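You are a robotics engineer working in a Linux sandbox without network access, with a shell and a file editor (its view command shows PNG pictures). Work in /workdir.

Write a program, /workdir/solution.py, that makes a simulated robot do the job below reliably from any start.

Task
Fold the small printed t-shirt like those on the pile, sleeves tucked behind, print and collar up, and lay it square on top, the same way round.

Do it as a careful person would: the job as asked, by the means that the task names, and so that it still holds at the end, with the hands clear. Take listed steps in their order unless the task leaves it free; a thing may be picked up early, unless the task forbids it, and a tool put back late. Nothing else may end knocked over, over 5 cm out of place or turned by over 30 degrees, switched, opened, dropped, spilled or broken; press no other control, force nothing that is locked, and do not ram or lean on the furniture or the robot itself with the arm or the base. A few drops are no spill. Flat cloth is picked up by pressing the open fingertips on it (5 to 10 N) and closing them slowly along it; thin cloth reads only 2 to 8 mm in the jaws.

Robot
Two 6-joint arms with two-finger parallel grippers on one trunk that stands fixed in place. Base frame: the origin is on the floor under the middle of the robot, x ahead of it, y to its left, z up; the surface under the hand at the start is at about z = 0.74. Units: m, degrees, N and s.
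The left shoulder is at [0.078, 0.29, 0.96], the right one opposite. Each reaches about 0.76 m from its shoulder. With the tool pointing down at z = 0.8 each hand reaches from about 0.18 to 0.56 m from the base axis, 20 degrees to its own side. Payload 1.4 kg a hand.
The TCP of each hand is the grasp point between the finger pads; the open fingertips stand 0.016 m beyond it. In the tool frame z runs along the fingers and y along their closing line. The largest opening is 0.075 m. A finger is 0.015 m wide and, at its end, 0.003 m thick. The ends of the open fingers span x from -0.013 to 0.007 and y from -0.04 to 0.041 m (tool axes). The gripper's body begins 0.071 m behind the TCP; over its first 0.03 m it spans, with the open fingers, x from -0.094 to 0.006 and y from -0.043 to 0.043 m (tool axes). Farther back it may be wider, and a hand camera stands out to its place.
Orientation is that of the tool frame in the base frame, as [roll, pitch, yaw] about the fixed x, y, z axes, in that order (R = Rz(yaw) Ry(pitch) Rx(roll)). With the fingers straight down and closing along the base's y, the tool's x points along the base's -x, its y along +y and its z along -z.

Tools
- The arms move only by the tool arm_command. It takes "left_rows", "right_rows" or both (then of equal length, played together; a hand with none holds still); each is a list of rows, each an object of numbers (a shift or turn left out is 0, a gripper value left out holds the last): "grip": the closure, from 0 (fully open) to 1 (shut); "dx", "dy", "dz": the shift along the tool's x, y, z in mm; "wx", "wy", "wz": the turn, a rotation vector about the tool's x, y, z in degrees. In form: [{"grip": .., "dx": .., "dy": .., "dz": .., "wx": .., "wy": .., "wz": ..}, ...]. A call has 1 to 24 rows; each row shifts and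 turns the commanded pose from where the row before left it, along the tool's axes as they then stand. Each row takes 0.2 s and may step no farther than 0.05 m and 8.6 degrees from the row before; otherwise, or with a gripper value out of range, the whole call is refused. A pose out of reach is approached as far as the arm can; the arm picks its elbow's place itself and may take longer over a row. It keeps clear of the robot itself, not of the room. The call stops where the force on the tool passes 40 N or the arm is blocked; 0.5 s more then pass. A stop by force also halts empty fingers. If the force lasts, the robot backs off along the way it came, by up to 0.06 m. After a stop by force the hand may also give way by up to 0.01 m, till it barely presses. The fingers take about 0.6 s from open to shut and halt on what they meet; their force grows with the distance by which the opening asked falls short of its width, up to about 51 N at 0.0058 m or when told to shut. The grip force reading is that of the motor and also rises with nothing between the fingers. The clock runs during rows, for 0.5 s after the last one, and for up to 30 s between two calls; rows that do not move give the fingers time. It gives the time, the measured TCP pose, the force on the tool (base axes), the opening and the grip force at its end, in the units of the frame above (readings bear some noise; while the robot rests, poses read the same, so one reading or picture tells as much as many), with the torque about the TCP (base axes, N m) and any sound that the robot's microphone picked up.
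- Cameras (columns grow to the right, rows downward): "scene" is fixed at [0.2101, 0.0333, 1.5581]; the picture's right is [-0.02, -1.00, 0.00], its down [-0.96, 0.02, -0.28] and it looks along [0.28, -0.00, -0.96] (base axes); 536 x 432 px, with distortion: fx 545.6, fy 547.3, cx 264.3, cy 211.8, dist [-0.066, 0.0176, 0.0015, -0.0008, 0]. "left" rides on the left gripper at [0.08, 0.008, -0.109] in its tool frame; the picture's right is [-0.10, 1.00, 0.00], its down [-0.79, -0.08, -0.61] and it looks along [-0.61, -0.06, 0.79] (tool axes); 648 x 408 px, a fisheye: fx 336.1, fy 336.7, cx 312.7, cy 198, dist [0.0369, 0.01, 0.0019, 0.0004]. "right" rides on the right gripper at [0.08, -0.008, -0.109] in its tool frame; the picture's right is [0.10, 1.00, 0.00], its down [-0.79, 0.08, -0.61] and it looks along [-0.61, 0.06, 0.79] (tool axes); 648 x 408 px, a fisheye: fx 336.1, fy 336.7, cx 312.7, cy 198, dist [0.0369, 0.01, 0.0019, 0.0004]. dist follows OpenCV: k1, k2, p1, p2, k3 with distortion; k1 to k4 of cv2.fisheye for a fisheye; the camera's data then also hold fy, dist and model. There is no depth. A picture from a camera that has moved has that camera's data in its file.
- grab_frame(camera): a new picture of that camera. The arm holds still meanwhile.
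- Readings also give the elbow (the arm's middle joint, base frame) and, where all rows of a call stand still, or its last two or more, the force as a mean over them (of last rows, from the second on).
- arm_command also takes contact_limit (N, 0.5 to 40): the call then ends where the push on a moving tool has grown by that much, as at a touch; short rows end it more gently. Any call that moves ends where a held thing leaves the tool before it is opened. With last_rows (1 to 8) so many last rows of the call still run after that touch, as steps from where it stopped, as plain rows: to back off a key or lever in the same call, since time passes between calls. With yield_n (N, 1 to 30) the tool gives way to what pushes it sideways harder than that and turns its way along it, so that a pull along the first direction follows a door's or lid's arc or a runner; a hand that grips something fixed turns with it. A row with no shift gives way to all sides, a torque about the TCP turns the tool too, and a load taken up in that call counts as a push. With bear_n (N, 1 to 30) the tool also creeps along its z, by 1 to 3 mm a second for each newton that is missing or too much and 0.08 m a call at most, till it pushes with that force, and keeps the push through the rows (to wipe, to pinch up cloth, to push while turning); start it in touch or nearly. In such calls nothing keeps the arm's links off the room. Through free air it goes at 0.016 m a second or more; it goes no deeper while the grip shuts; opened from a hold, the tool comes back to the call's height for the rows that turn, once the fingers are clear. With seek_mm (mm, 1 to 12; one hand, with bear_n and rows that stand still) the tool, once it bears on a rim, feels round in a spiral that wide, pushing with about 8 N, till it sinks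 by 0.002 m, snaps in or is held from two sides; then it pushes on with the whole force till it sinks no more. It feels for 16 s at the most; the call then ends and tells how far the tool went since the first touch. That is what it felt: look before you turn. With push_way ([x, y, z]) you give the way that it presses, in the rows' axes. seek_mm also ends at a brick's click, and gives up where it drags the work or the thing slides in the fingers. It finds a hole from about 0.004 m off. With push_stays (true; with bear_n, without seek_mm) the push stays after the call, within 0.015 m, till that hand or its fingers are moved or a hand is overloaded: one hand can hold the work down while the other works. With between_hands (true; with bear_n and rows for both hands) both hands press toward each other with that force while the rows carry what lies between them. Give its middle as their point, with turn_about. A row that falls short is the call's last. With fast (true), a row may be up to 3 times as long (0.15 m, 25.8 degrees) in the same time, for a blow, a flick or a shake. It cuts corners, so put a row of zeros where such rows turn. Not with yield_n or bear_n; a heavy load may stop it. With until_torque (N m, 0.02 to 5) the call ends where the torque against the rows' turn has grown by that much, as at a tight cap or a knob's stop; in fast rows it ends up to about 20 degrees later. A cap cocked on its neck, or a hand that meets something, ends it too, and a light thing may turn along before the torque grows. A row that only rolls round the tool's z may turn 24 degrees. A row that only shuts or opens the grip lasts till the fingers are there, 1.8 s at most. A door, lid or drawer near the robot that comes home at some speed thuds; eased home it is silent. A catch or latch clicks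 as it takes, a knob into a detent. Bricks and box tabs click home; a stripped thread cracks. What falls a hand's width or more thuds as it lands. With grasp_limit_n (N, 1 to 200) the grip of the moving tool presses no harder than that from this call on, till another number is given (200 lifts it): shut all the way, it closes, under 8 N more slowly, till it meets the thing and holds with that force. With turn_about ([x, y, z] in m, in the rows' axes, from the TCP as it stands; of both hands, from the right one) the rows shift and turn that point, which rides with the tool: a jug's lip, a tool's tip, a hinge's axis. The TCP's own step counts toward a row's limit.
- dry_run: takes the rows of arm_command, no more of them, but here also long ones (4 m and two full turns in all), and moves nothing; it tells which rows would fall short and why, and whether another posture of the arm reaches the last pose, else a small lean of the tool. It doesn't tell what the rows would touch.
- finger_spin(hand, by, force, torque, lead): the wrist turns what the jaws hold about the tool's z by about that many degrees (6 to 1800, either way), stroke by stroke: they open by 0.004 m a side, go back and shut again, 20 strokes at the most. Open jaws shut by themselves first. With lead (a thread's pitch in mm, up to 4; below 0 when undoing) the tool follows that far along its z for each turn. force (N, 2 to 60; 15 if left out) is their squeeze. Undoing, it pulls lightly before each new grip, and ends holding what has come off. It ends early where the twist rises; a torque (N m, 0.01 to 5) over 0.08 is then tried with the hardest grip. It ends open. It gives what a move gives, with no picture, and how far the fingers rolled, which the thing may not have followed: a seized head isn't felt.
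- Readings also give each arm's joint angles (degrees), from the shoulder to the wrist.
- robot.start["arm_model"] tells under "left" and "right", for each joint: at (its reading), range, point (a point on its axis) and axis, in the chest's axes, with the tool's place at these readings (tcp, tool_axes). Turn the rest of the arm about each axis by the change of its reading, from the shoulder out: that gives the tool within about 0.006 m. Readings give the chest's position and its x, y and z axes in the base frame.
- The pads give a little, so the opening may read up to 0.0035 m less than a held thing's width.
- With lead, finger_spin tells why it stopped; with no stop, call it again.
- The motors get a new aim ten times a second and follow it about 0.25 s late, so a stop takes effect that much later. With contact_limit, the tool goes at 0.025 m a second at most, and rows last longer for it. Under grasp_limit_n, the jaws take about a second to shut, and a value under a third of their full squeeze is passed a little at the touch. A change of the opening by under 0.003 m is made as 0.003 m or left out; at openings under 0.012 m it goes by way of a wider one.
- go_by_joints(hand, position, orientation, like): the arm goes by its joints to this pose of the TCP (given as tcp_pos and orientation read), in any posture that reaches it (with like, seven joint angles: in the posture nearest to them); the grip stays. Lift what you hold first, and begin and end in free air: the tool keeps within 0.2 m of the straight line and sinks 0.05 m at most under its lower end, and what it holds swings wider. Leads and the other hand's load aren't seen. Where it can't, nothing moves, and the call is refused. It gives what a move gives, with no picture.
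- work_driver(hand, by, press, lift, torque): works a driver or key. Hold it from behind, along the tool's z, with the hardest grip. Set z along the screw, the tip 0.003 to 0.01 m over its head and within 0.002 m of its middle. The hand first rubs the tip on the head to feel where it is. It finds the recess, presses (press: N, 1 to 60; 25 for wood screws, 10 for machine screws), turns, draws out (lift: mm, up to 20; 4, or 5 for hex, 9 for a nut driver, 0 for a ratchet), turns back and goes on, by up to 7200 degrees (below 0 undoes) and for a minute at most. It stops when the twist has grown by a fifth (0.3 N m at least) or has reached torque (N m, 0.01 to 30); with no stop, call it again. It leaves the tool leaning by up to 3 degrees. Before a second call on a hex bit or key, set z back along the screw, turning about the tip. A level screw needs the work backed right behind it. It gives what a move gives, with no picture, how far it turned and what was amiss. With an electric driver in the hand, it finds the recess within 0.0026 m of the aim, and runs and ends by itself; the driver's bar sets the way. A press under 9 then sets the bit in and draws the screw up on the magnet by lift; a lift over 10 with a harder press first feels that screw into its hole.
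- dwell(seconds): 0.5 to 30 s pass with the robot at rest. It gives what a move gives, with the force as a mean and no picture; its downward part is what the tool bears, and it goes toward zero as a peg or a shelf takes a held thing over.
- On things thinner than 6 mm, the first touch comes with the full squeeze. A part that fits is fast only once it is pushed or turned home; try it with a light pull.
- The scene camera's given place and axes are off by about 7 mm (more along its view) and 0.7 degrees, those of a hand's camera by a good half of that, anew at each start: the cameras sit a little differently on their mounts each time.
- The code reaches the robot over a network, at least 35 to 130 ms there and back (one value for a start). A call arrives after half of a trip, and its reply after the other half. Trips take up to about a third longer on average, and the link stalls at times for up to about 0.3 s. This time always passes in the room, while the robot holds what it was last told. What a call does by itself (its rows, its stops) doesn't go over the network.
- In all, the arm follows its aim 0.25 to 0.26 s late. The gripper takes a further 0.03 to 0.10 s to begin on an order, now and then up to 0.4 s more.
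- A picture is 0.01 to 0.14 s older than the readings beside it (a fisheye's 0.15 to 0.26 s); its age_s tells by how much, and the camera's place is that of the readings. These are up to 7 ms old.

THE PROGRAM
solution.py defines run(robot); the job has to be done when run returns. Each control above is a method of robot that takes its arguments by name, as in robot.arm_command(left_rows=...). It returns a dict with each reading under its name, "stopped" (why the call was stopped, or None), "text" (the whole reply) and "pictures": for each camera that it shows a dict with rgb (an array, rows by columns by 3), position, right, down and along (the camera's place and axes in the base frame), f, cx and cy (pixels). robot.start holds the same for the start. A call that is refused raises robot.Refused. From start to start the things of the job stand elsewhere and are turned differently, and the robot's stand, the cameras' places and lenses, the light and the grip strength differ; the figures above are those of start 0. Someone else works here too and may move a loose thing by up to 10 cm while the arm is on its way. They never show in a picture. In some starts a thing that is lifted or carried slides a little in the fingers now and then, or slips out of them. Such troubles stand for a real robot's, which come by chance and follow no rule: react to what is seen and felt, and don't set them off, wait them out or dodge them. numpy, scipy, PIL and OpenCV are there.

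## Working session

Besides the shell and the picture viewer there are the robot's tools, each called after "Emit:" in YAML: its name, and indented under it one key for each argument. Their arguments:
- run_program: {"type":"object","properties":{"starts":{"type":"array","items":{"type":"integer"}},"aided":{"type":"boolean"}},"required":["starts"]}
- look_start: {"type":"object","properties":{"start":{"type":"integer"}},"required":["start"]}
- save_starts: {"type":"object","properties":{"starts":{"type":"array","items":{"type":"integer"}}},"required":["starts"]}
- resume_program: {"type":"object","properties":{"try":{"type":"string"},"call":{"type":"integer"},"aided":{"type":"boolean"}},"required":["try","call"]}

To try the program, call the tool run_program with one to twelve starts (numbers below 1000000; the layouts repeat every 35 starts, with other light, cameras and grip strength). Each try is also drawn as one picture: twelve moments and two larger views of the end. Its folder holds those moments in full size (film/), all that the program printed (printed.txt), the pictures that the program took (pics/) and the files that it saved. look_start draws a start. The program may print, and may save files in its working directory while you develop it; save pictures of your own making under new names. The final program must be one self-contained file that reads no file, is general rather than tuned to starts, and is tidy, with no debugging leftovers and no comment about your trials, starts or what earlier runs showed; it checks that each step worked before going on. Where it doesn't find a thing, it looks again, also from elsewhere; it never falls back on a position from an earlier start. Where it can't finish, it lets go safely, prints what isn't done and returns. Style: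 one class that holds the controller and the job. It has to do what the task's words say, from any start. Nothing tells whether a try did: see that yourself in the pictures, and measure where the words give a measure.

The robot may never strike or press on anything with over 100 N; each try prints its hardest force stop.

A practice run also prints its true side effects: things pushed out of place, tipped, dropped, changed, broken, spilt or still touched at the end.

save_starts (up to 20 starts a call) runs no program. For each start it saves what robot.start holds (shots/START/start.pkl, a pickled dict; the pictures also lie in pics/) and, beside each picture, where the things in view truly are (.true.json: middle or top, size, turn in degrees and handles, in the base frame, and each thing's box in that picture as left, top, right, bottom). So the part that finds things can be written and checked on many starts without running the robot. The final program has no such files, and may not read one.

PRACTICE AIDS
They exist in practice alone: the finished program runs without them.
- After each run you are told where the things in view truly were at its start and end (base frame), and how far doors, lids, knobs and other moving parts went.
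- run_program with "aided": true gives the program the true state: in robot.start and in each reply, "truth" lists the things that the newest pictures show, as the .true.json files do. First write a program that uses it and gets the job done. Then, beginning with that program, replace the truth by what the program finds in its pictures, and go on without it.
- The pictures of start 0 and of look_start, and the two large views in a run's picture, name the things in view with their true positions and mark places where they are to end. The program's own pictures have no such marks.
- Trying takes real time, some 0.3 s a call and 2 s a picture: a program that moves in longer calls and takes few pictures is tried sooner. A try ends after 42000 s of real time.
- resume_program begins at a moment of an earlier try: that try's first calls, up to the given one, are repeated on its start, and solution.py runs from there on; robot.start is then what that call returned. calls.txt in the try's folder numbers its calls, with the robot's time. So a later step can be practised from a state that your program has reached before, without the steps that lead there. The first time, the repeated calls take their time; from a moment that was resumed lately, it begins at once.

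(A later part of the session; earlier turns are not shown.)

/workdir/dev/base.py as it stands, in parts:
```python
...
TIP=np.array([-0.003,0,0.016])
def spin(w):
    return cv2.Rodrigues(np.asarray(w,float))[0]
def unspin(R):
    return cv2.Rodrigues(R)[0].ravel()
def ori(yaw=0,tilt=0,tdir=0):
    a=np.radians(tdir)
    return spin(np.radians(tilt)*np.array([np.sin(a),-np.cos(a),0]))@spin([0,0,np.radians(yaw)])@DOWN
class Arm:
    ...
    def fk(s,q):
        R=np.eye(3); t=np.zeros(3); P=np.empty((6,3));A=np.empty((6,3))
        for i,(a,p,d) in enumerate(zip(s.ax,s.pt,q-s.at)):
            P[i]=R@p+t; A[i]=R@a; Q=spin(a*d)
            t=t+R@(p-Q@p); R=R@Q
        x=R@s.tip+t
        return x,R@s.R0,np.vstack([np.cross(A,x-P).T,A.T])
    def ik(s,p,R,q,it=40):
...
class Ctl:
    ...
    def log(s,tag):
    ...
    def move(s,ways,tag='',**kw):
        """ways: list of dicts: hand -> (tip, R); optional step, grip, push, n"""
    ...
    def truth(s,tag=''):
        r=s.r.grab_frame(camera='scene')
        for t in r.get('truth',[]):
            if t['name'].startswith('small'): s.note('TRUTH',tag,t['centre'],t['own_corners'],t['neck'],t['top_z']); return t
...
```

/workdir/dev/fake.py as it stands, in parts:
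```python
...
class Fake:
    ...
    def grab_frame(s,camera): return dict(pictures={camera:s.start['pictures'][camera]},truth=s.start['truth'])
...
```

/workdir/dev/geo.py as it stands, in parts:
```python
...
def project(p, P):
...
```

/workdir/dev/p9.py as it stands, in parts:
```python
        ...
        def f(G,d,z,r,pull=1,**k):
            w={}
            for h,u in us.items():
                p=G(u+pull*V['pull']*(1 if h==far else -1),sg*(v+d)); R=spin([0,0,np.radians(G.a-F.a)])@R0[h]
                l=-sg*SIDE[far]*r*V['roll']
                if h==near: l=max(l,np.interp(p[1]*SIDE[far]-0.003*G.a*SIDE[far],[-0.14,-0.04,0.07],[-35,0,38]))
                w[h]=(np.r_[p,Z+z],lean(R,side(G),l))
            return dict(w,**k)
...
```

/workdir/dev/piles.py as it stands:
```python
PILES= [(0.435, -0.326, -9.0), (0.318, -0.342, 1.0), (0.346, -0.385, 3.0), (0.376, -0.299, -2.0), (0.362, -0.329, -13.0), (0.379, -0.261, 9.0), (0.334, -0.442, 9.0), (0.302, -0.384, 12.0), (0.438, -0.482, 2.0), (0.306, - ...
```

View /workdir/dev/sheet.png

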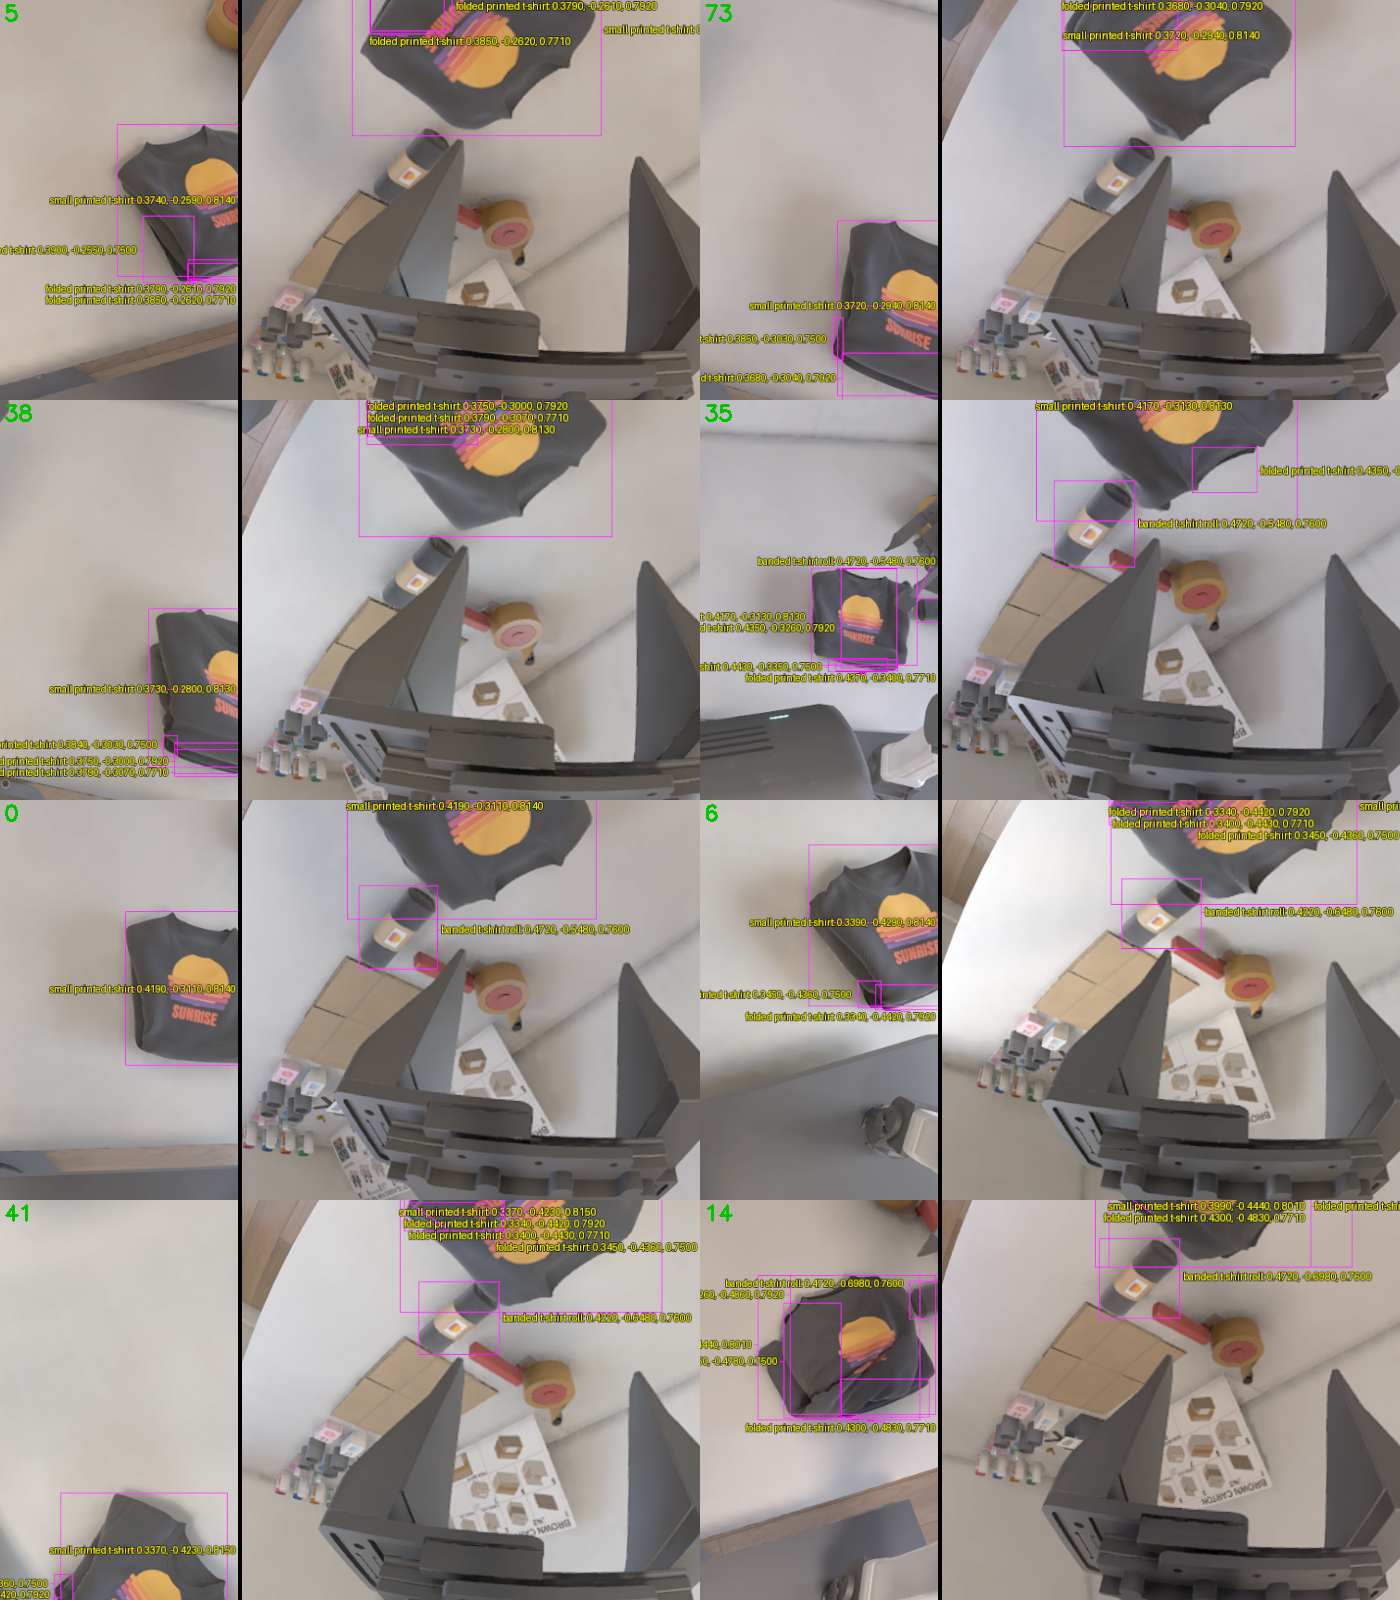

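```bash
cd /workdir && cat > dev/p10.py <<'EOF'
def run(robot):
    c=Ctl(robot)
    T=[t for t in robot.start['truth'] if t['name'].startswith('small')][0]
    no=int(os.getcwd().split('start')[-1]); rng=np.random.default_rng(no)
    ASIDE={h:([0.3,0.42*sg,1.0],ori(10*sg)) for h,sg in SIDE.items()}
    c.move([dict(ASIDE,step=0.048,grip=0)],tag='aside'); c.truth('flat')
    px,py,pa=PILES[no%35]
    for h,sg in SIDE.items():
        poses=[]
        while len(poses)<(22 if h=='left' else 27):
            pile=len(poses)>=22
            yaw=rng.uniform(-100,45)*sg; tilt=rng.uniform(-25,30); R=ori(yaw,tilt,yaw+rng.uniform(-50,50))
            tg=np.array(T['centre'])+[rng.uniform(-0.05,0.12),rng.uniform(-0.06,0.06),0]
            if pile: tg=np.array([px,py,0.8]); yaw=rng.uniform(-70,70); R=ori(yaw,rng.uniform(-35,0),yaw)
            cam=tg-rng.uniform(0.26,0.42)*(R@[-0.45,0,0.893]); p=cam-R@(np.array([0.08,0,-0.109])-TIP)
            if p[2]<(0.87 if pile else 0.79) or p[0]<0.22 or p[1]*sg<-0.15 or (not pile and p[1]<py+0.2 and p[2]<0.88): continue
            q=c.arm[h].ik(p,R,c.q[h],80); x,Q,_=c.arm[h].fk(q)
            if np.linalg.norm(x-p)<0.003 and np.linalg.norm(unspin(Q@R.T))<0.03: poses.append((p,R,q))
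        q=c.q[h]
        while poses:
            p,R,q=poses.pop(int(np.argmin([np.abs(k[2]-q).max() for k in poses])))
            c.move([{h:((p+c.goal[h][0])/2+[0,0,0.02],c.goal[h][1]@spin(0.5*unspin(c.goal[h][1].T@R))),'step':0.048},{h:(p,R),'step':0.048},{h:(p,R)}],tag='pic_'+h)
            robot.grab_frame(camera=h)
        c.move([{h:(c.goal[h][0]*[1,1,0]+[0,0,0.98],c.goal[h][1]),'step':0.048},{h:ASIDE[h],'step':0.048}],tag='aside')
EOF
cat dev/base.py dev/piles.py dev/p10.py > solution.py && python3 dev/fake.py 22 24 8 5 3 14 12 0 | cut -c1-400
```

```text
22 cpu 5.6 sim 91.4 [] []
24 cpu 3.1 sim 87.8 [] []
8 cpu 3.4 sim 92.4 [] []
5 cpu 3.5 sim 90.4 [] []
3 cpu 3.3 sim 93.2 [] []
14 cpu 3.9 sim 93.8 [] []
12 cpu 2.7 sim 93.6 [] []
0 cpu 3.3 sim 90.8 [] []
```

Emit:
run_program:
  starts: [22,24,8,5,3,14,12,0]
  aided: true

```text
start 22: the program ran to its end; ended at 107 s after 102 calls; force stops 0; side effects: none; picture: runs/014_start22/film.png
truly, at the start (base frame, m): small printed t-shirt middle [0.535, 0.067, 0.742], its own corners (two of the hem, then the upper outer ends) [[0.305, 0.235, 0.742], [0.302, -0.098, 0.742], [0.648, -0.186, 0.743], [0.652, 0.318, 0.743]], the middle of its top edge [0.738, 0.066, 0.742], 100% lying open; folded printed t-shirt middle [0.472, -0.33, 0.792], turned -94.0 degrees; folded printed t-shirt middle [0.475, -0.339, 0.771], turned -93.0 degrees; folded printed t-shirt middle [0.48, -0.336, 0.75], turned -96.0 degrees
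truly, at the end (base frame, m): small printed t-shirt middle [0.535, 0.067, 0.742], its own corners (two of the hem, then the upper outer ends) [[0.305, 0.235, 0.742], [0.302, -0.098, 0.742], [0.648, -0.186, 0.743], [0.652, 0.318, 0.743]], the middle of its top edge [0.738, 0.066, 0.742], 100% lying open; folded printed t-shirt middle [0.472, -0.33, 0.792], turned -94.0 degrees; folded printed t-shirt middle [0.475, -0.339, 0.771], turned -93.0 degrees; banded t-shirt roll middle [0.472, -0.548, 0.76], turned -89.0 degrees; folded printed t-shirt middle [0.48, -0.336, 0.75], turned -96.0 degrees; brown carton left bottom flap middle [0.48, -0.73, 0.748], turned to 0.0 degrees (shut 90.0, open 0.0)
truly, parts that move: brown carton left bottom flap turns from 90 (shut) to 0 (open) degrees: 0 at the start, 0 to 0 on the way, 0 at the end; brown carton left wall turns from 90 (shut) to 0 (open) degrees: 2 at the start, 2 to 2 on the way, 2 at the end; brown carton front bottom flap turns from 90 (shut) to 0 (open) degrees: 0 at the start, 0 to 0 on the way, 0 at the end

start 24: the program ran to its end; ended at 108 s after 102 calls; force stops 0; side effects: none; picture: runs/014_start24/film.png
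truly, at the start (base frame, m): small printed t-shirt middle [0.476, 0.038, 0.742], its own corners (two of the hem, then the upper outer ends) [[0.267, 0.232, 0.742], [0.226, -0.098, 0.742], [0.558, -0.226, 0.743], [0.621, 0.274, 0.742]], the middle of its top edge [0.677, 0.013, 0.742], 100% lying open; folded printed t-shirt middle [0.301, -0.376, 0.792], turned -95.0 degrees; folded printed t-shirt middle [0.304, -0.387, 0.771], turned -94.0 degrees; folded printed t-shirt middle [0.31, -0.383, 0.75], turned -97.0 degrees
truly, at the end (base frame, m): small printed t-shirt middle [0.476, 0.038, 0.742], its own corners (two of the hem, then the upper outer ends) [[0.267, 0.232, 0.742], [0.226, -0.098, 0.742], [0.558, -0.226, 0.743], [0.621, 0.274, 0.742]], the middle of its top edge [0.677, 0.013, 0.742], 100% lying open; folded printed t-shirt middle [0.301, -0.376, 0.792], turned -95.0 degrees; folded printed t-shirt middle [0.304, -0.387, 0.771], turned -94.0 degrees; folded printed t-shirt middle [0.31, -0.383, 0.75], turned -97.0 degrees; banded t-shirt roll middle [0.422, -0.598, 0.76], turned -89.0 degrees

start 8: the program ran to its end; ended at 111 s after 102 calls; force stops 0; side effects: none; picture: runs/014_start8/film.png
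truly, at the start (base frame, m): small printed t-shirt middle [0.445, -0.07, 0.742], its own corners (two of the hem, then the upper outer ends) [[0.204, 0.082, 0.742], [0.225, -0.25, 0.742], [0.575, -0.314, 0.743], [0.544, 0.189, 0.743]], the middle of its top edge [0.648, -0.057, 0.742], 100% lying open; folded printed t-shirt middle [0.438, -0.482, 0.792], turned -88.0 degrees; folded printed t-shirt middle [0.445, -0.487, 0.771], turned -87.0 degrees; folded printed t-shirt middle [0.448, -0.483, 0.75], turned -90.0 degrees
truly, at the end (base frame, m): small printed t-shirt middle [0.445, -0.07, 0.742], its own corners (two of the hem, then the upper outer ends) [[0.204, 0.082, 0.742], [0.225, -0.25, 0.742], [0.575, -0.314, 0.743], [0.544, 0.189, 0.743]], the middle of its top edge [0.648, -0.057, 0.742], 100% lying open; folded printed t-shirt middle [0.438, -0.482, 0.792], turned -88.0 degrees; folded printed t-shirt middle [0.445, -0.487, 0.771], turned -87.0 degrees; folded printed t-shirt middle [0.448, -0.483, 0.75], turned -90.0 degrees; banded t-shirt roll middle [0.422, -0.698, 0.76], turned -89.0 degrees
truly, parts that move: brown carton left bottom flap turns from 90 (shut) to 0 (open) degrees: 0 at the start, 0 to 0 on the way, 0 at the end; brown carton left wall turns from 90 (shut) to 0 (open) degrees: 2 at the start, 2 to 2 on the way, 2 at the end; brown carton front bottom flap turns from 90 (shut) to 0 (open) degrees: 0 at the start, 0 to 0 on the way, 0 at the end; brown carton left top flap turns from 90 (shut) to 0 (open) degrees: 0 at the start, 0 to 0 on the way, 0 at the end

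start 5: the program ran to its end; ended at 101 s after 102 calls; force stops 0; side effects: none; picture: runs/014_start5/film.png
truly, at the start (base frame, m): small printed t-shirt middle [0.455, 0.147, 0.742], its own corners (two of the hem, then the upper outer ends) [[0.23, 0.322, 0.742], [0.217, -0.011, 0.742], [0.56, -0.11, 0.743], [0.579, 0.395, 0.743]], the middle of its top edge [0.658, 0.139, 0.742], 100% lying open; folded printed t-shirt middle [0.379, -0.261, 0.792], turned -81.0 degrees; folded printed t-shirt middle [0.386, -0.262, 0.771], turned -80.0 degrees; folded printed t-shirt middle [0.39, -0.255, 0.75], turned -83.0 degrees
truly, at the end (base frame, m): small printed t-shirt middle [0.455, 0.147, 0.742], its own corners (two of the hem, then the upper outer ends) [[0.23, 0.322, 0.742], [0.217, -0.011, 0.742], [0.56, -0.11, 0.743], [0.579, 0.395, 0.743]], the middle of its top edge [0.658, 0.139, 0.742], 100% lying open; folded printed t-shirt middle [0.379, -0.261, 0.792], turned -81.0 degrees; folded printed t-shirt middle [0.386, -0.262, 0.771], turned -80.0 degrees; folded printed t-shirt middle [0.39, -0.255, 0.75], turned -83.0 degrees; banded t-shirt roll middle [0.472, -0.498, 0.76], turned -89.0 degrees; brown carton left bottom flap middle [0.48, -0.68, 0.748], turned to 0.0 degrees (shut 90.0, open 0.0); brown carton front bottom flap middle [0.476, -0.71, 0.742], turned to 0.0 degrees (shut 90.0, open 0.0)
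truly, parts that move: brown carton left bottom flap turns from 90 (shut) to 0 (open) degrees: 0 at the start, 0 to 0 on the way, 0 at the end; brown carton front bottom flap turns from 90 (shut) to 0 (open) degrees: 0 at the start, 0 to 0 on the way, 0 at the end

start 3: the program ran to its end; ended at 107 s after 102 calls; force stops 0; side effects: none; picture: runs/014_start3/film.png
truly, at the start (base frame, m): small printed t-shirt middle [0.493, 0.084, 0.742], its own corners (two of the hem, then the upper outer ends) [[0.253, 0.238, 0.742], [0.271, -0.094, 0.742], [0.621, -0.161, 0.743], [0.594, 0.342, 0.743]], the middle of its top edge [0.696, 0.095, 0.742], 100% lying open; folded printed t-shirt middle [0.376, -0.299, 0.792], turned -92.0 degrees; folded printed t-shirt middle [0.379, -0.307, 0.771], turned -91.0 degrees; folded printed t-shirt middle [0.385, -0.303, 0.75], turned -94.0 degrees
truly, at the end (base frame, m): small printed t-shirt middle [0.493, 0.084, 0.742], its own corners (two of the hem, then the upper outer ends) [[0.253, 0.238, 0.742], [0.271, -0.094, 0.742], [0.621, -0.161, 0.743], [0.594, 0.342, 0.743]], the middle of its top edge [0.696, 0.095, 0.742], 100% lying open; folded printed t-shirt middle [0.376, -0.299, 0.792], turned -92.0 degrees; folded printed t-shirt middle [0.379, -0.307, 0.771], turned -91.0 degrees; folded printed t-shirt middle [0.385, -0.303, 0.75], turned -94.0 degrees; banded t-shirt roll middle [0.472, -0.548, 0.76], turned -89.0 degrees
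truly, parts that move: brown carton left bottom flap turns from 90 (shut) to 0 (open) degrees: 0 at the start, 0 to 0 on the way, 0 at the end

start 14: the program ran to its end; ended at 109 s after 102 calls; force stops 0; side effects: none; picture: runs/014_start14/film.png
truly, at the start (base frame, m): small printed t-shirt middle [0.53, -0.073, 0.742], its own corners (two of the hem, then the upper outer ends) [[0.309, 0.107, 0.742], [0.289, -0.226, 0.742], [0.63, -0.332, 0.743], [0.659, 0.172, 0.743]], the middle of its top edge [0.733, -0.085, 0.742], 100% lying open; folded printed t-shirt middle [0.423, -0.48, 0.792], turned -86.0 degrees; folded printed t-shirt middle [0.43, -0.483, 0.771], turned -85.0 degrees; folded printed t-shirt middle [0.435, -0.478, 0.75], turned -87.0 degrees
truly, at the end (base frame, m): small printed t-shirt middle [0.53, -0.073, 0.742], its own corners (two of the hem, then the upper outer ends) [[0.309, 0.107, 0.742], [0.289, -0.226, 0.742], [0.63, -0.332, 0.743], [0.659, 0.172, 0.743]], the middle of its top edge [0.733, -0.085, 0.742], 100% lying open; folded printed t-shirt middle [0.423, -0.48, 0.792], turned -86.0 degrees; folded printed t-shirt middle [0.43, -0.483, 0.771], turned -85.0 degrees; folded printed t-shirt middle [0.435, -0.478, 0.75], turned -87.0 degrees; banded t-shirt roll middle [0.472, -0.698, 0.76], turned -89.0 degrees
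truly, parts that move: brown carton left bottom flap turns from 90 (shut) to 0 (open) degrees: 0 at the start, 0 to 0 on the way, 0 at the end; brown carton left wall turns from 90 (shut) to 0 (open) degrees: 2 at the start, 2 to 2 on the way, 2 at the end; brown carton front bottom flap turns from 90 (shut) to 0 (open) degrees: 0 at the start, 0 to 0 on the way, 0 at the end

start 12: the program ran to its end; ended at 107 s after 102 calls; force stops 0; side effects: none; picture: runs/014_start12/film.png
truly, at the start (base frame, m): small printed t-shirt middle [0.424, 0.01, 0.742], its own corners (two of the hem, then the upper outer ends) [[0.201, 0.187, 0.742], [0.185, -0.145, 0.742], [0.526, -0.248, 0.743], [0.551, 0.256, 0.743]], the middle of its top edge [0.627, 0.0, 0.742], 100% lying open; folded printed t-shirt middle [0.345, -0.372, 0.792], turned -77.0 degrees; folded printed t-shirt middle [0.352, -0.374, 0.771], turned -76.0 degrees; folded printed t-shirt middle [0.356, -0.366, 0.75], turned -79.0 degrees
truly, at the end (base frame, m): small printed t-shirt middle [0.424, 0.01, 0.742], its own corners (two of the hem, then the upper outer ends) [[0.201, 0.187, 0.742], [0.185, -0.145, 0.742], [0.526, -0.248, 0.743], [0.551, 0.256, 0.743]], the middle of its top edge [0.627, 0.0, 0.742], 100% lying open; folded printed t-shirt middle [0.345, -0.372, 0.792], turned -77.0 degrees; folded printed t-shirt middle [0.352, -0.374, 0.771], turned -76.0 degrees; folded printed t-shirt middle [0.356, -0.366, 0.75], turned -79.0 degrees; banded t-shirt roll middle [0.422, -0.598, 0.76], turned -89.0 degrees
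truly, parts that move: brown carton left bottom flap turns from 90 (shut) to 0 (open) degrees: 0 at the start, 0 to 0 on the way, 0 at the end

start 0: the program ran to its end; ended at 102 s after 102 calls; force stops 0; side effects: none; picture: runs/014_start0/film.png
truly, at the start (base frame, m): small printed t-shirt middle [0.454, 0.096, 0.742], its own corners (two of the hem, then the upper outer ends) [[0.226, 0.268, 0.742], [0.219, -0.065, 0.742], [0.563, -0.159, 0.743], [0.574, 0.346, 0.743]], the middle of its top edge [0.657, 0.092, 0.742], 100% lying open; folded printed t-shirt middle [0.435, -0.326, 0.792], turned -99.0 degrees; folded printed t-shirt middle [0.438, -0.339, 0.771], turned -98.0 degrees; folded printed t-shirt middle [0.444, -0.335, 0.75], turned -101.0 degrees
truly, at the end (base frame, m): small printed t-shirt middle [0.454, 0.096, 0.742], its own corners (two of the hem, then the upper outer ends) [[0.226, 0.268, 0.742], [0.219, -0.065, 0.742], [0.563, -0.159, 0.743], [0.574, 0.346, 0.743]], the middle of its top edge [0.657, 0.092, 0.742], 100% lying open; folded printed t-shirt middle [0.435, -0.326, 0.792], turned -99.0 degrees; folded printed t-shirt middle [0.438, -0.339, 0.771], turned -98.0 degrees; folded printed t-shirt middle [0.444, -0.335, 0.75], turned -101.0 degrees; banded t-shirt roll middle [0.472, -0.548, 0.76], turned -89.0 degrees
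truly, parts that move: brown carton left bottom flap turns from 90 (shut) to 0 (open) degrees: 0 at the start, 0 to 0 on the way, 0 at the end
```

```bash
cd /workdir && grep -c '!' runs/014_*/log.txt; grep -h '!' runs/014_*/log.txt | cut -c1-200 | head; cat runs/014_start22/pics/00[0-9]_left.json | head -c 900; python3 - <<'EOF'
import cv2,numpy as np,glob
ims=[]
for n in (22,24,8,5):
    fs=sorted(glob.glob(f'/workdir/runs/014_start{n}/pics/*_left.png'))+sorted(glob.glob(f'/workdir/runs/014_start{n}/pics/*_right.png'))
    ims.append(np.hstack([cv2.resize(cv2.imread(fs[i]),None,fx=0.6,fy=0.6,interpolation=cv2.INTER_AREA) for i in (2,12,26,36,47)]))
cv2.imwrite('/workdir/dev/sheet.png',np.vstack(ims))
EOF
```

```text
runs/014_start0/log.txt:0
runs/014_start12/log.txt:0
runs/014_start14/log.txt:0
runs/014_start22/log.txt:1
runs/014_start24/log.txt:0
runs/014_start3/log.txt:0
runs/014_start5/log.txt:0
runs/014_start8/log.txt:0
      ! right hand OOR: row 5 (row 5: the arm can't take that pose from this posture; short by 0.021 m and 4.0 degrees)
{"position": [0.2078, 0.1799, 1.125], "right": [0.1053, 0.9943, -0.0138], "down": [0.7911, -0.0753, 0.607], "along": [0.6026, -0.0749, -0.7946], "f": 336.1, "cx": 312.7, "cy": 198.0, "fy": 336.7, "dist": [0.0369, 0.01, 0.0019, 0.0004], "model": "fisheye", "age_s": 0.17}{"position": [0.4231, 0.3058, 1.0371], "right": [0.864, 0.5028, -0.0273], "down": [0.3398, -0.5421, 0.7685], "along": [0.3716, -0.6732, -0.6393], "f": 336.1, "cx": 312.7, "cy": 198.0, "fy": 336.7, "dist": [0.0369, 0.01, 0.0019, 0.0004], "model": "fisheye", "age_s": 0.154}{"position": [0.3823, 0.2782, 1.0641], "right": [0.8417, 0.539, 0.0313], "down": [0.3496, -0.5883, 0.7291], "along": [0.4115, -0.6028, -0.6836], "f": 336.1, "cx": 312.7, "cy": 198.0, "fy": 336.7,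 "dist": [0.0369, 0.01, 0.0019, 0.0004], "model": "fisheye", "age_s": 0.16}{"position": [0.455, 0.2633, 0.9848], "right": [0.9703, 0.241, 0.0222], "down": [0.165, 
```

View /workdir/dev/sheet.png

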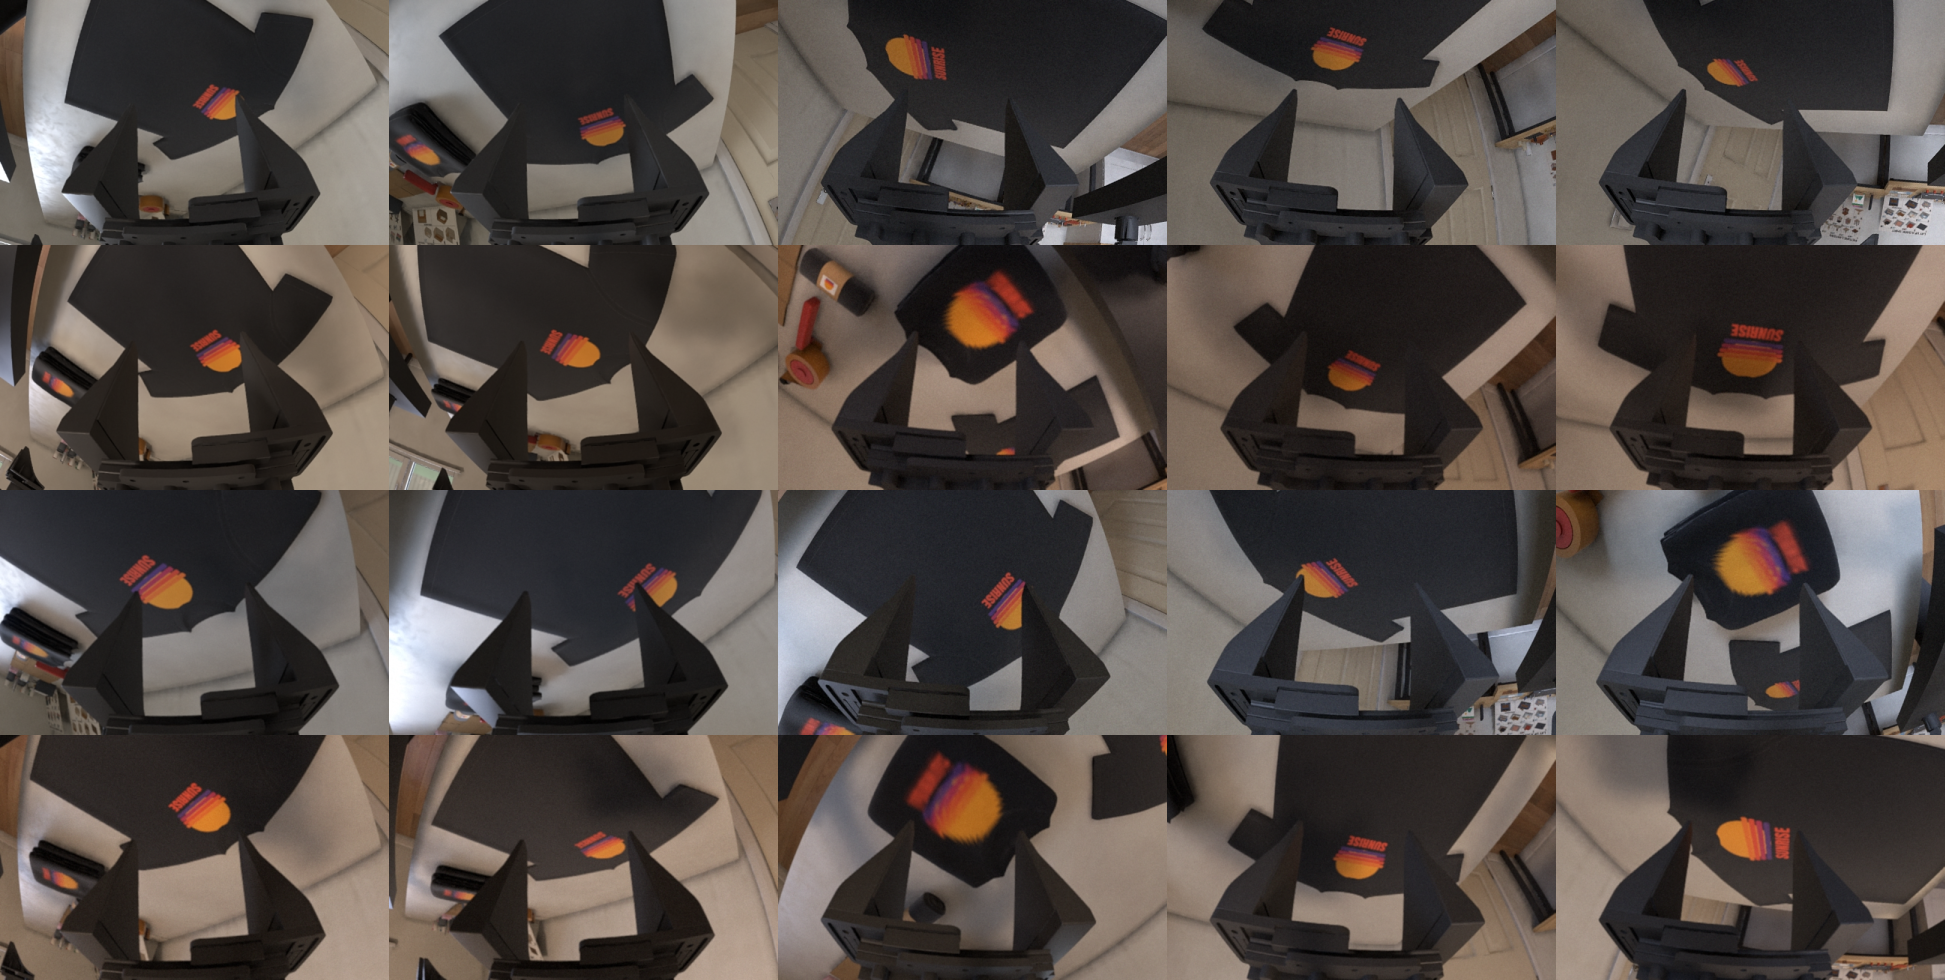

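```bash
cd /workdir && cat > dev/cal0.py <<'EOF'
import sys,glob,cv2,json,numpy as np,os,re,pickle
sys.path.insert(0,'/workdir/dev'); import geo
from scipy import ndimage as ni
from scipy.optimize import least_squares
def load(f):
    j=f[:-4]+'.json'
    if not os.path.exists(j): j=sorted(glob.glob(os.path.dirname(f)+'/*_'+f[:-4].split('_')[-1]+'.json'))[0]
    p=json.load(open(j)); p['rgb']=cv2.imread(f)[...,::-1].copy(); return p
def truthframe(d):
    l=[l for l in open(d+'/log.txt') if l.startswith('TRUTH')][0]; P=np.array(list(map(float,re.findall(r'-?\d+\.\d+',l))))[:18].reshape(6,3)
    o=(P[1,:2]+P[2,:2])/2; e=(P[3,:2]+P[4,:2])/2+P[5,:2]-2*o; e/=np.linalg.norm(e); return o,e,P
if __name__=='__main__':
    ims=[]
    for d in sorted(glob.glob('runs/014_*')):
        p=load(sorted(glob.glob(d+'/pics/*_scene.png'))[1]); o,e,P=truthframe(d); n=np.array([-e[1],e[0]])
        U,V=np.meshgrid(np.arange(0.5,-0.05,-0.001),np.arange(0.3,-0.3,-0.001),indexing='ij')
        W=o+U[...,None]*e+V[...,None]*n; uv,ok=geo.project(p,np.dstack([W,U*0+0.743]))
        im=cv2.remap(p['rgb'],uv[...,0].astype('f'),uv[...,1].astype('f'),1); ims.append(im)
        print(d,np.round([((q[:2]-o)@e,(q[:2]-o)@n) for q in P],4).tolist())
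    lut=(255*(np.arange(256)/255)**0.6).astype('u1')
    cv2.imwrite('dev/sheet.png',cv2.resize(lut[np.vstack([np.hstack(ims[:4]),np.hstack(ims[4:])])][...,::-1],None,fx=0.7,fy=0.7,interpolation=cv2.INTER_AREA)); pickle.dump(ims,open('/tmp/ims.pkl','wb'))
EOF
python3 dev/cal0.py
```

```text
runs/014_start0 [[0.2316, -0.0003], [-0.0002, 0.1665], [0.0002, -0.1665], [0.3463, -0.2528], [0.3459, 0.2523], [0.4346, 0.0002]]
runs/014_start12 [[0.2313, 0.0003], [-0.0001, 0.1662], [0.0001, -0.1662], [0.3457, -0.2525], [0.3461, 0.2522], [0.4345, 0.0002]]
runs/014_start14 [[0.2314, 0.0001], [0.0002, 0.1668], [-0.0002, -0.1668], [0.3465, -0.2525], [0.3457, 0.2523], [0.4347, 0.0001]]
runs/014_start22 [[0.2315, -0.0], [0.0004, 0.1665], [-0.0004, -0.1665], [0.3461, -0.2523], [0.3469, 0.2517], [0.4345, 0.0003]]
runs/014_start24 [[0.2313, -0.0002], [-0.0002, 0.1663], [0.0002, -0.1663], [0.3455, -0.252], [0.3458, 0.252], [0.4339, -0.0]]
runs/014_start3 [[0.2313, -0.0003], [-0.0002, 0.1662], [0.0002, -0.1662], [0.3461, -0.2518], [0.3459, 0.252], [0.4346, -0.0001]]
runs/014_start5 [[0.2317, 0.0002], [0.0002, 0.1666], [-0.0002, -0.1666], [0.3463, -0.2526], [0.3462, 0.2528], [0.4348, -0.0001]]
runs/014_start8 [[0.2309, -0.0004], [-0.0002, 0.1663], [0.0002, -0.1663], [0.3455, -0.252], [0.3458, 0.252], [0.4343, -0.0]]
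```

View /workdir/dev/sheet.png

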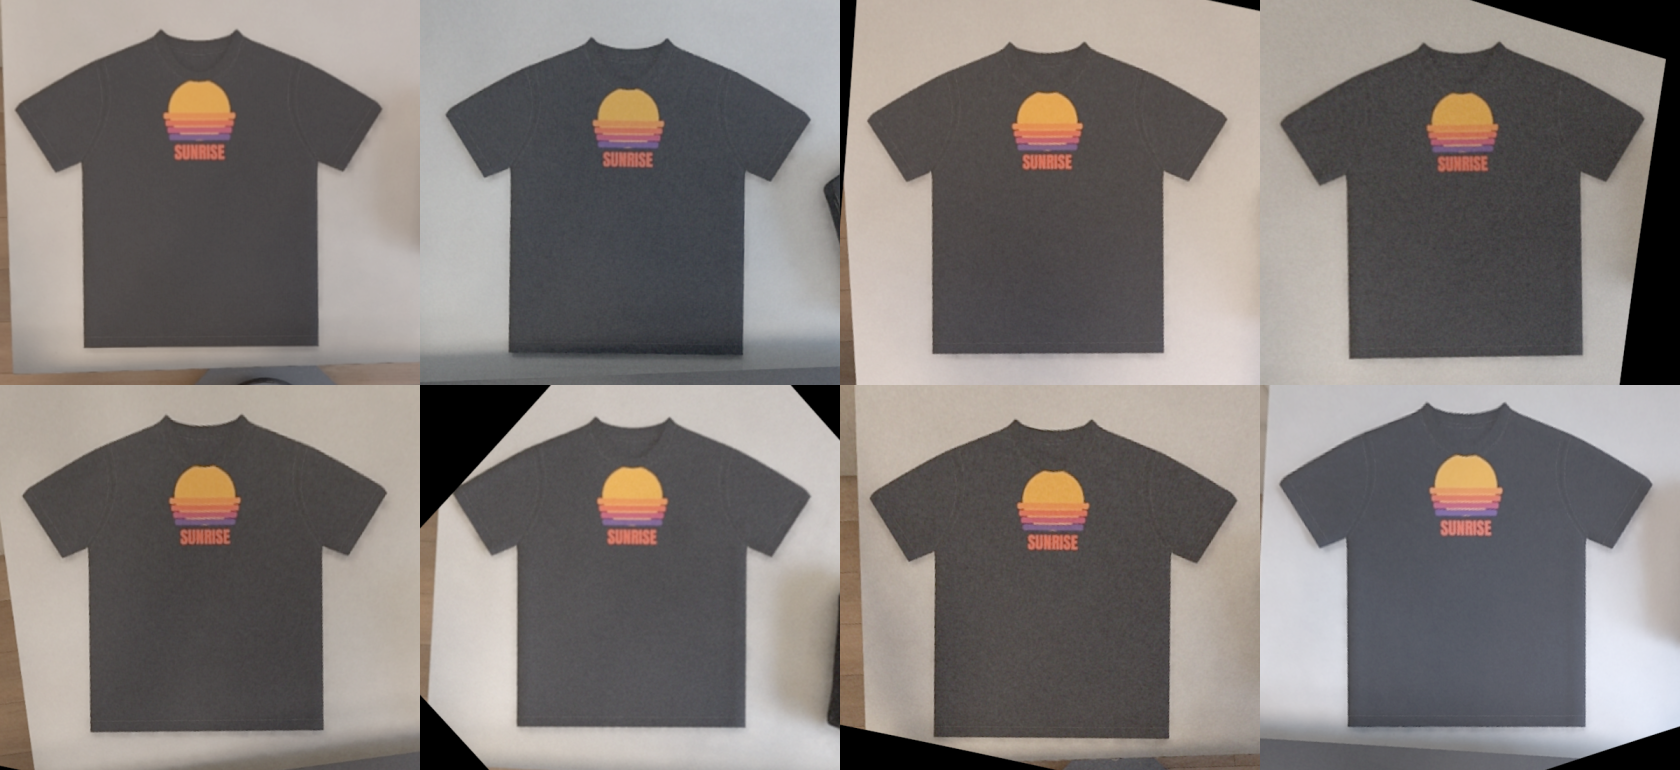

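```bash
cd /workdir && cat > dev/cal1.py <<'EOF'
import pickle,cv2,numpy as np
ims=pickle.load(open('/tmp/ims.pkl','rb'))
def feat(im):
    g=np.log(cv2.GaussianBlur(im.astype('f').max(2),(0,0),1)+5); return g
ref=feat(ims[0]); acc=[]
m=cv2.dilate(((ref<ref[300,300]+0.4)).astype('u1'),np.ones((15,15))); m[505:]=0
for im in ims:
    f=feat(im); W=np.eye(2,3,dtype='f')
    for s in (8,3,1):
        _,W=cv2.findTransformECC(cv2.GaussianBlur(ref,(0,0),s),cv2.GaussianBlur(f,(0,0),s),W,cv2.MOTION_AFFINE,(3,100,1e-6),m,1)
    acc.append(cv2.warpAffine(im,W,(600,550),flags=cv2.INTER_LINEAR|cv2.WARP_INVERSE_MAP)); print(W.round(3).ravel())
A=np.median(acc,0).astype('f'); g=cv2.GaussianBlur(A.max(2),(0,0),0.7); th=(g[300,300]+g[300,80])/2
mask=(g<th).astype('u1'); mask[510:]=0
cs,hi=cv2.findContours(mask,cv2.RETR_EXTERNAL,cv2.CHAIN_APPROX_NONE); c=max(cs,key=cv2.contourArea)
P=cv2.approxPolyDP(c,1.0,True)[:,0]; print(np.c_[500-P[:,1],300-P[:,0]].tolist())
pickle.dump(A,open('/tmp/avg.pkl','wb'))
cv2.imwrite('dev/sheet.png',cv2.resize(((A/255)**0.6*255).astype('u1')[...,::-1],None,fx=1.6,fy=1.6))
EOF
python3 dev/cal1.py
```

```text
[1. 0. 0. 0. 1. 0.]
[ 9.8600e-01 -8.0000e-03  1.2987e+01 -6.0000e-03  8.5800e-01  2.4817e+01]
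[ 9.7800e-01 -9.0000e-03  1.9093e+01 -2.0000e-03  9.7800e-01  1.9222e+01]
[ 9.9100e-01  6.0000e-03  5.8990e+00 -1.4000e-02  9.9300e-01  2.1684e+01]
[ 9.9100e-01 -0.0000e+00  1.0464e+01 -5.0000e-03  9.9600e-01  2.0370e+00]
[ 8.7100e-01 -9.3000e-02  7.2305e+01 -4.2000e-02  9.7200e-01  1.8647e+01]
[ 1.0010e+00 -1.9000e-02  2.2485e+01  7.0000e-03  1.0000e+00  5.0000e+00]
[ 1.0150e+00 -8.0000e-03  6.3910e+00 -0.0000e+00  1.0200e+00 -1.6279e+01]
[[351, 274], [345, 278], [338, 276], [255, 222], [254, 220], [256, 213], [268, 186], [266, 184], [229, 182], [4, 180], [4, -74], [2, -114], [3, -136], [-1, -142], [-1, -145], [5, -156], [174, -154], [265, -155], [267, -157], [255, -187], [255, -192], [342, -246], [348, -245], [355, -239], [387, -185], [410, -142], [444, -56], [448, -49], [458, -39], [457, -35], [450, -26], [443, 2], [443, 33], [449, 58], [458, 70], [458, 72], [449, 81], [443, 91], [416, 161], [399, 195], [357, 267]]
```

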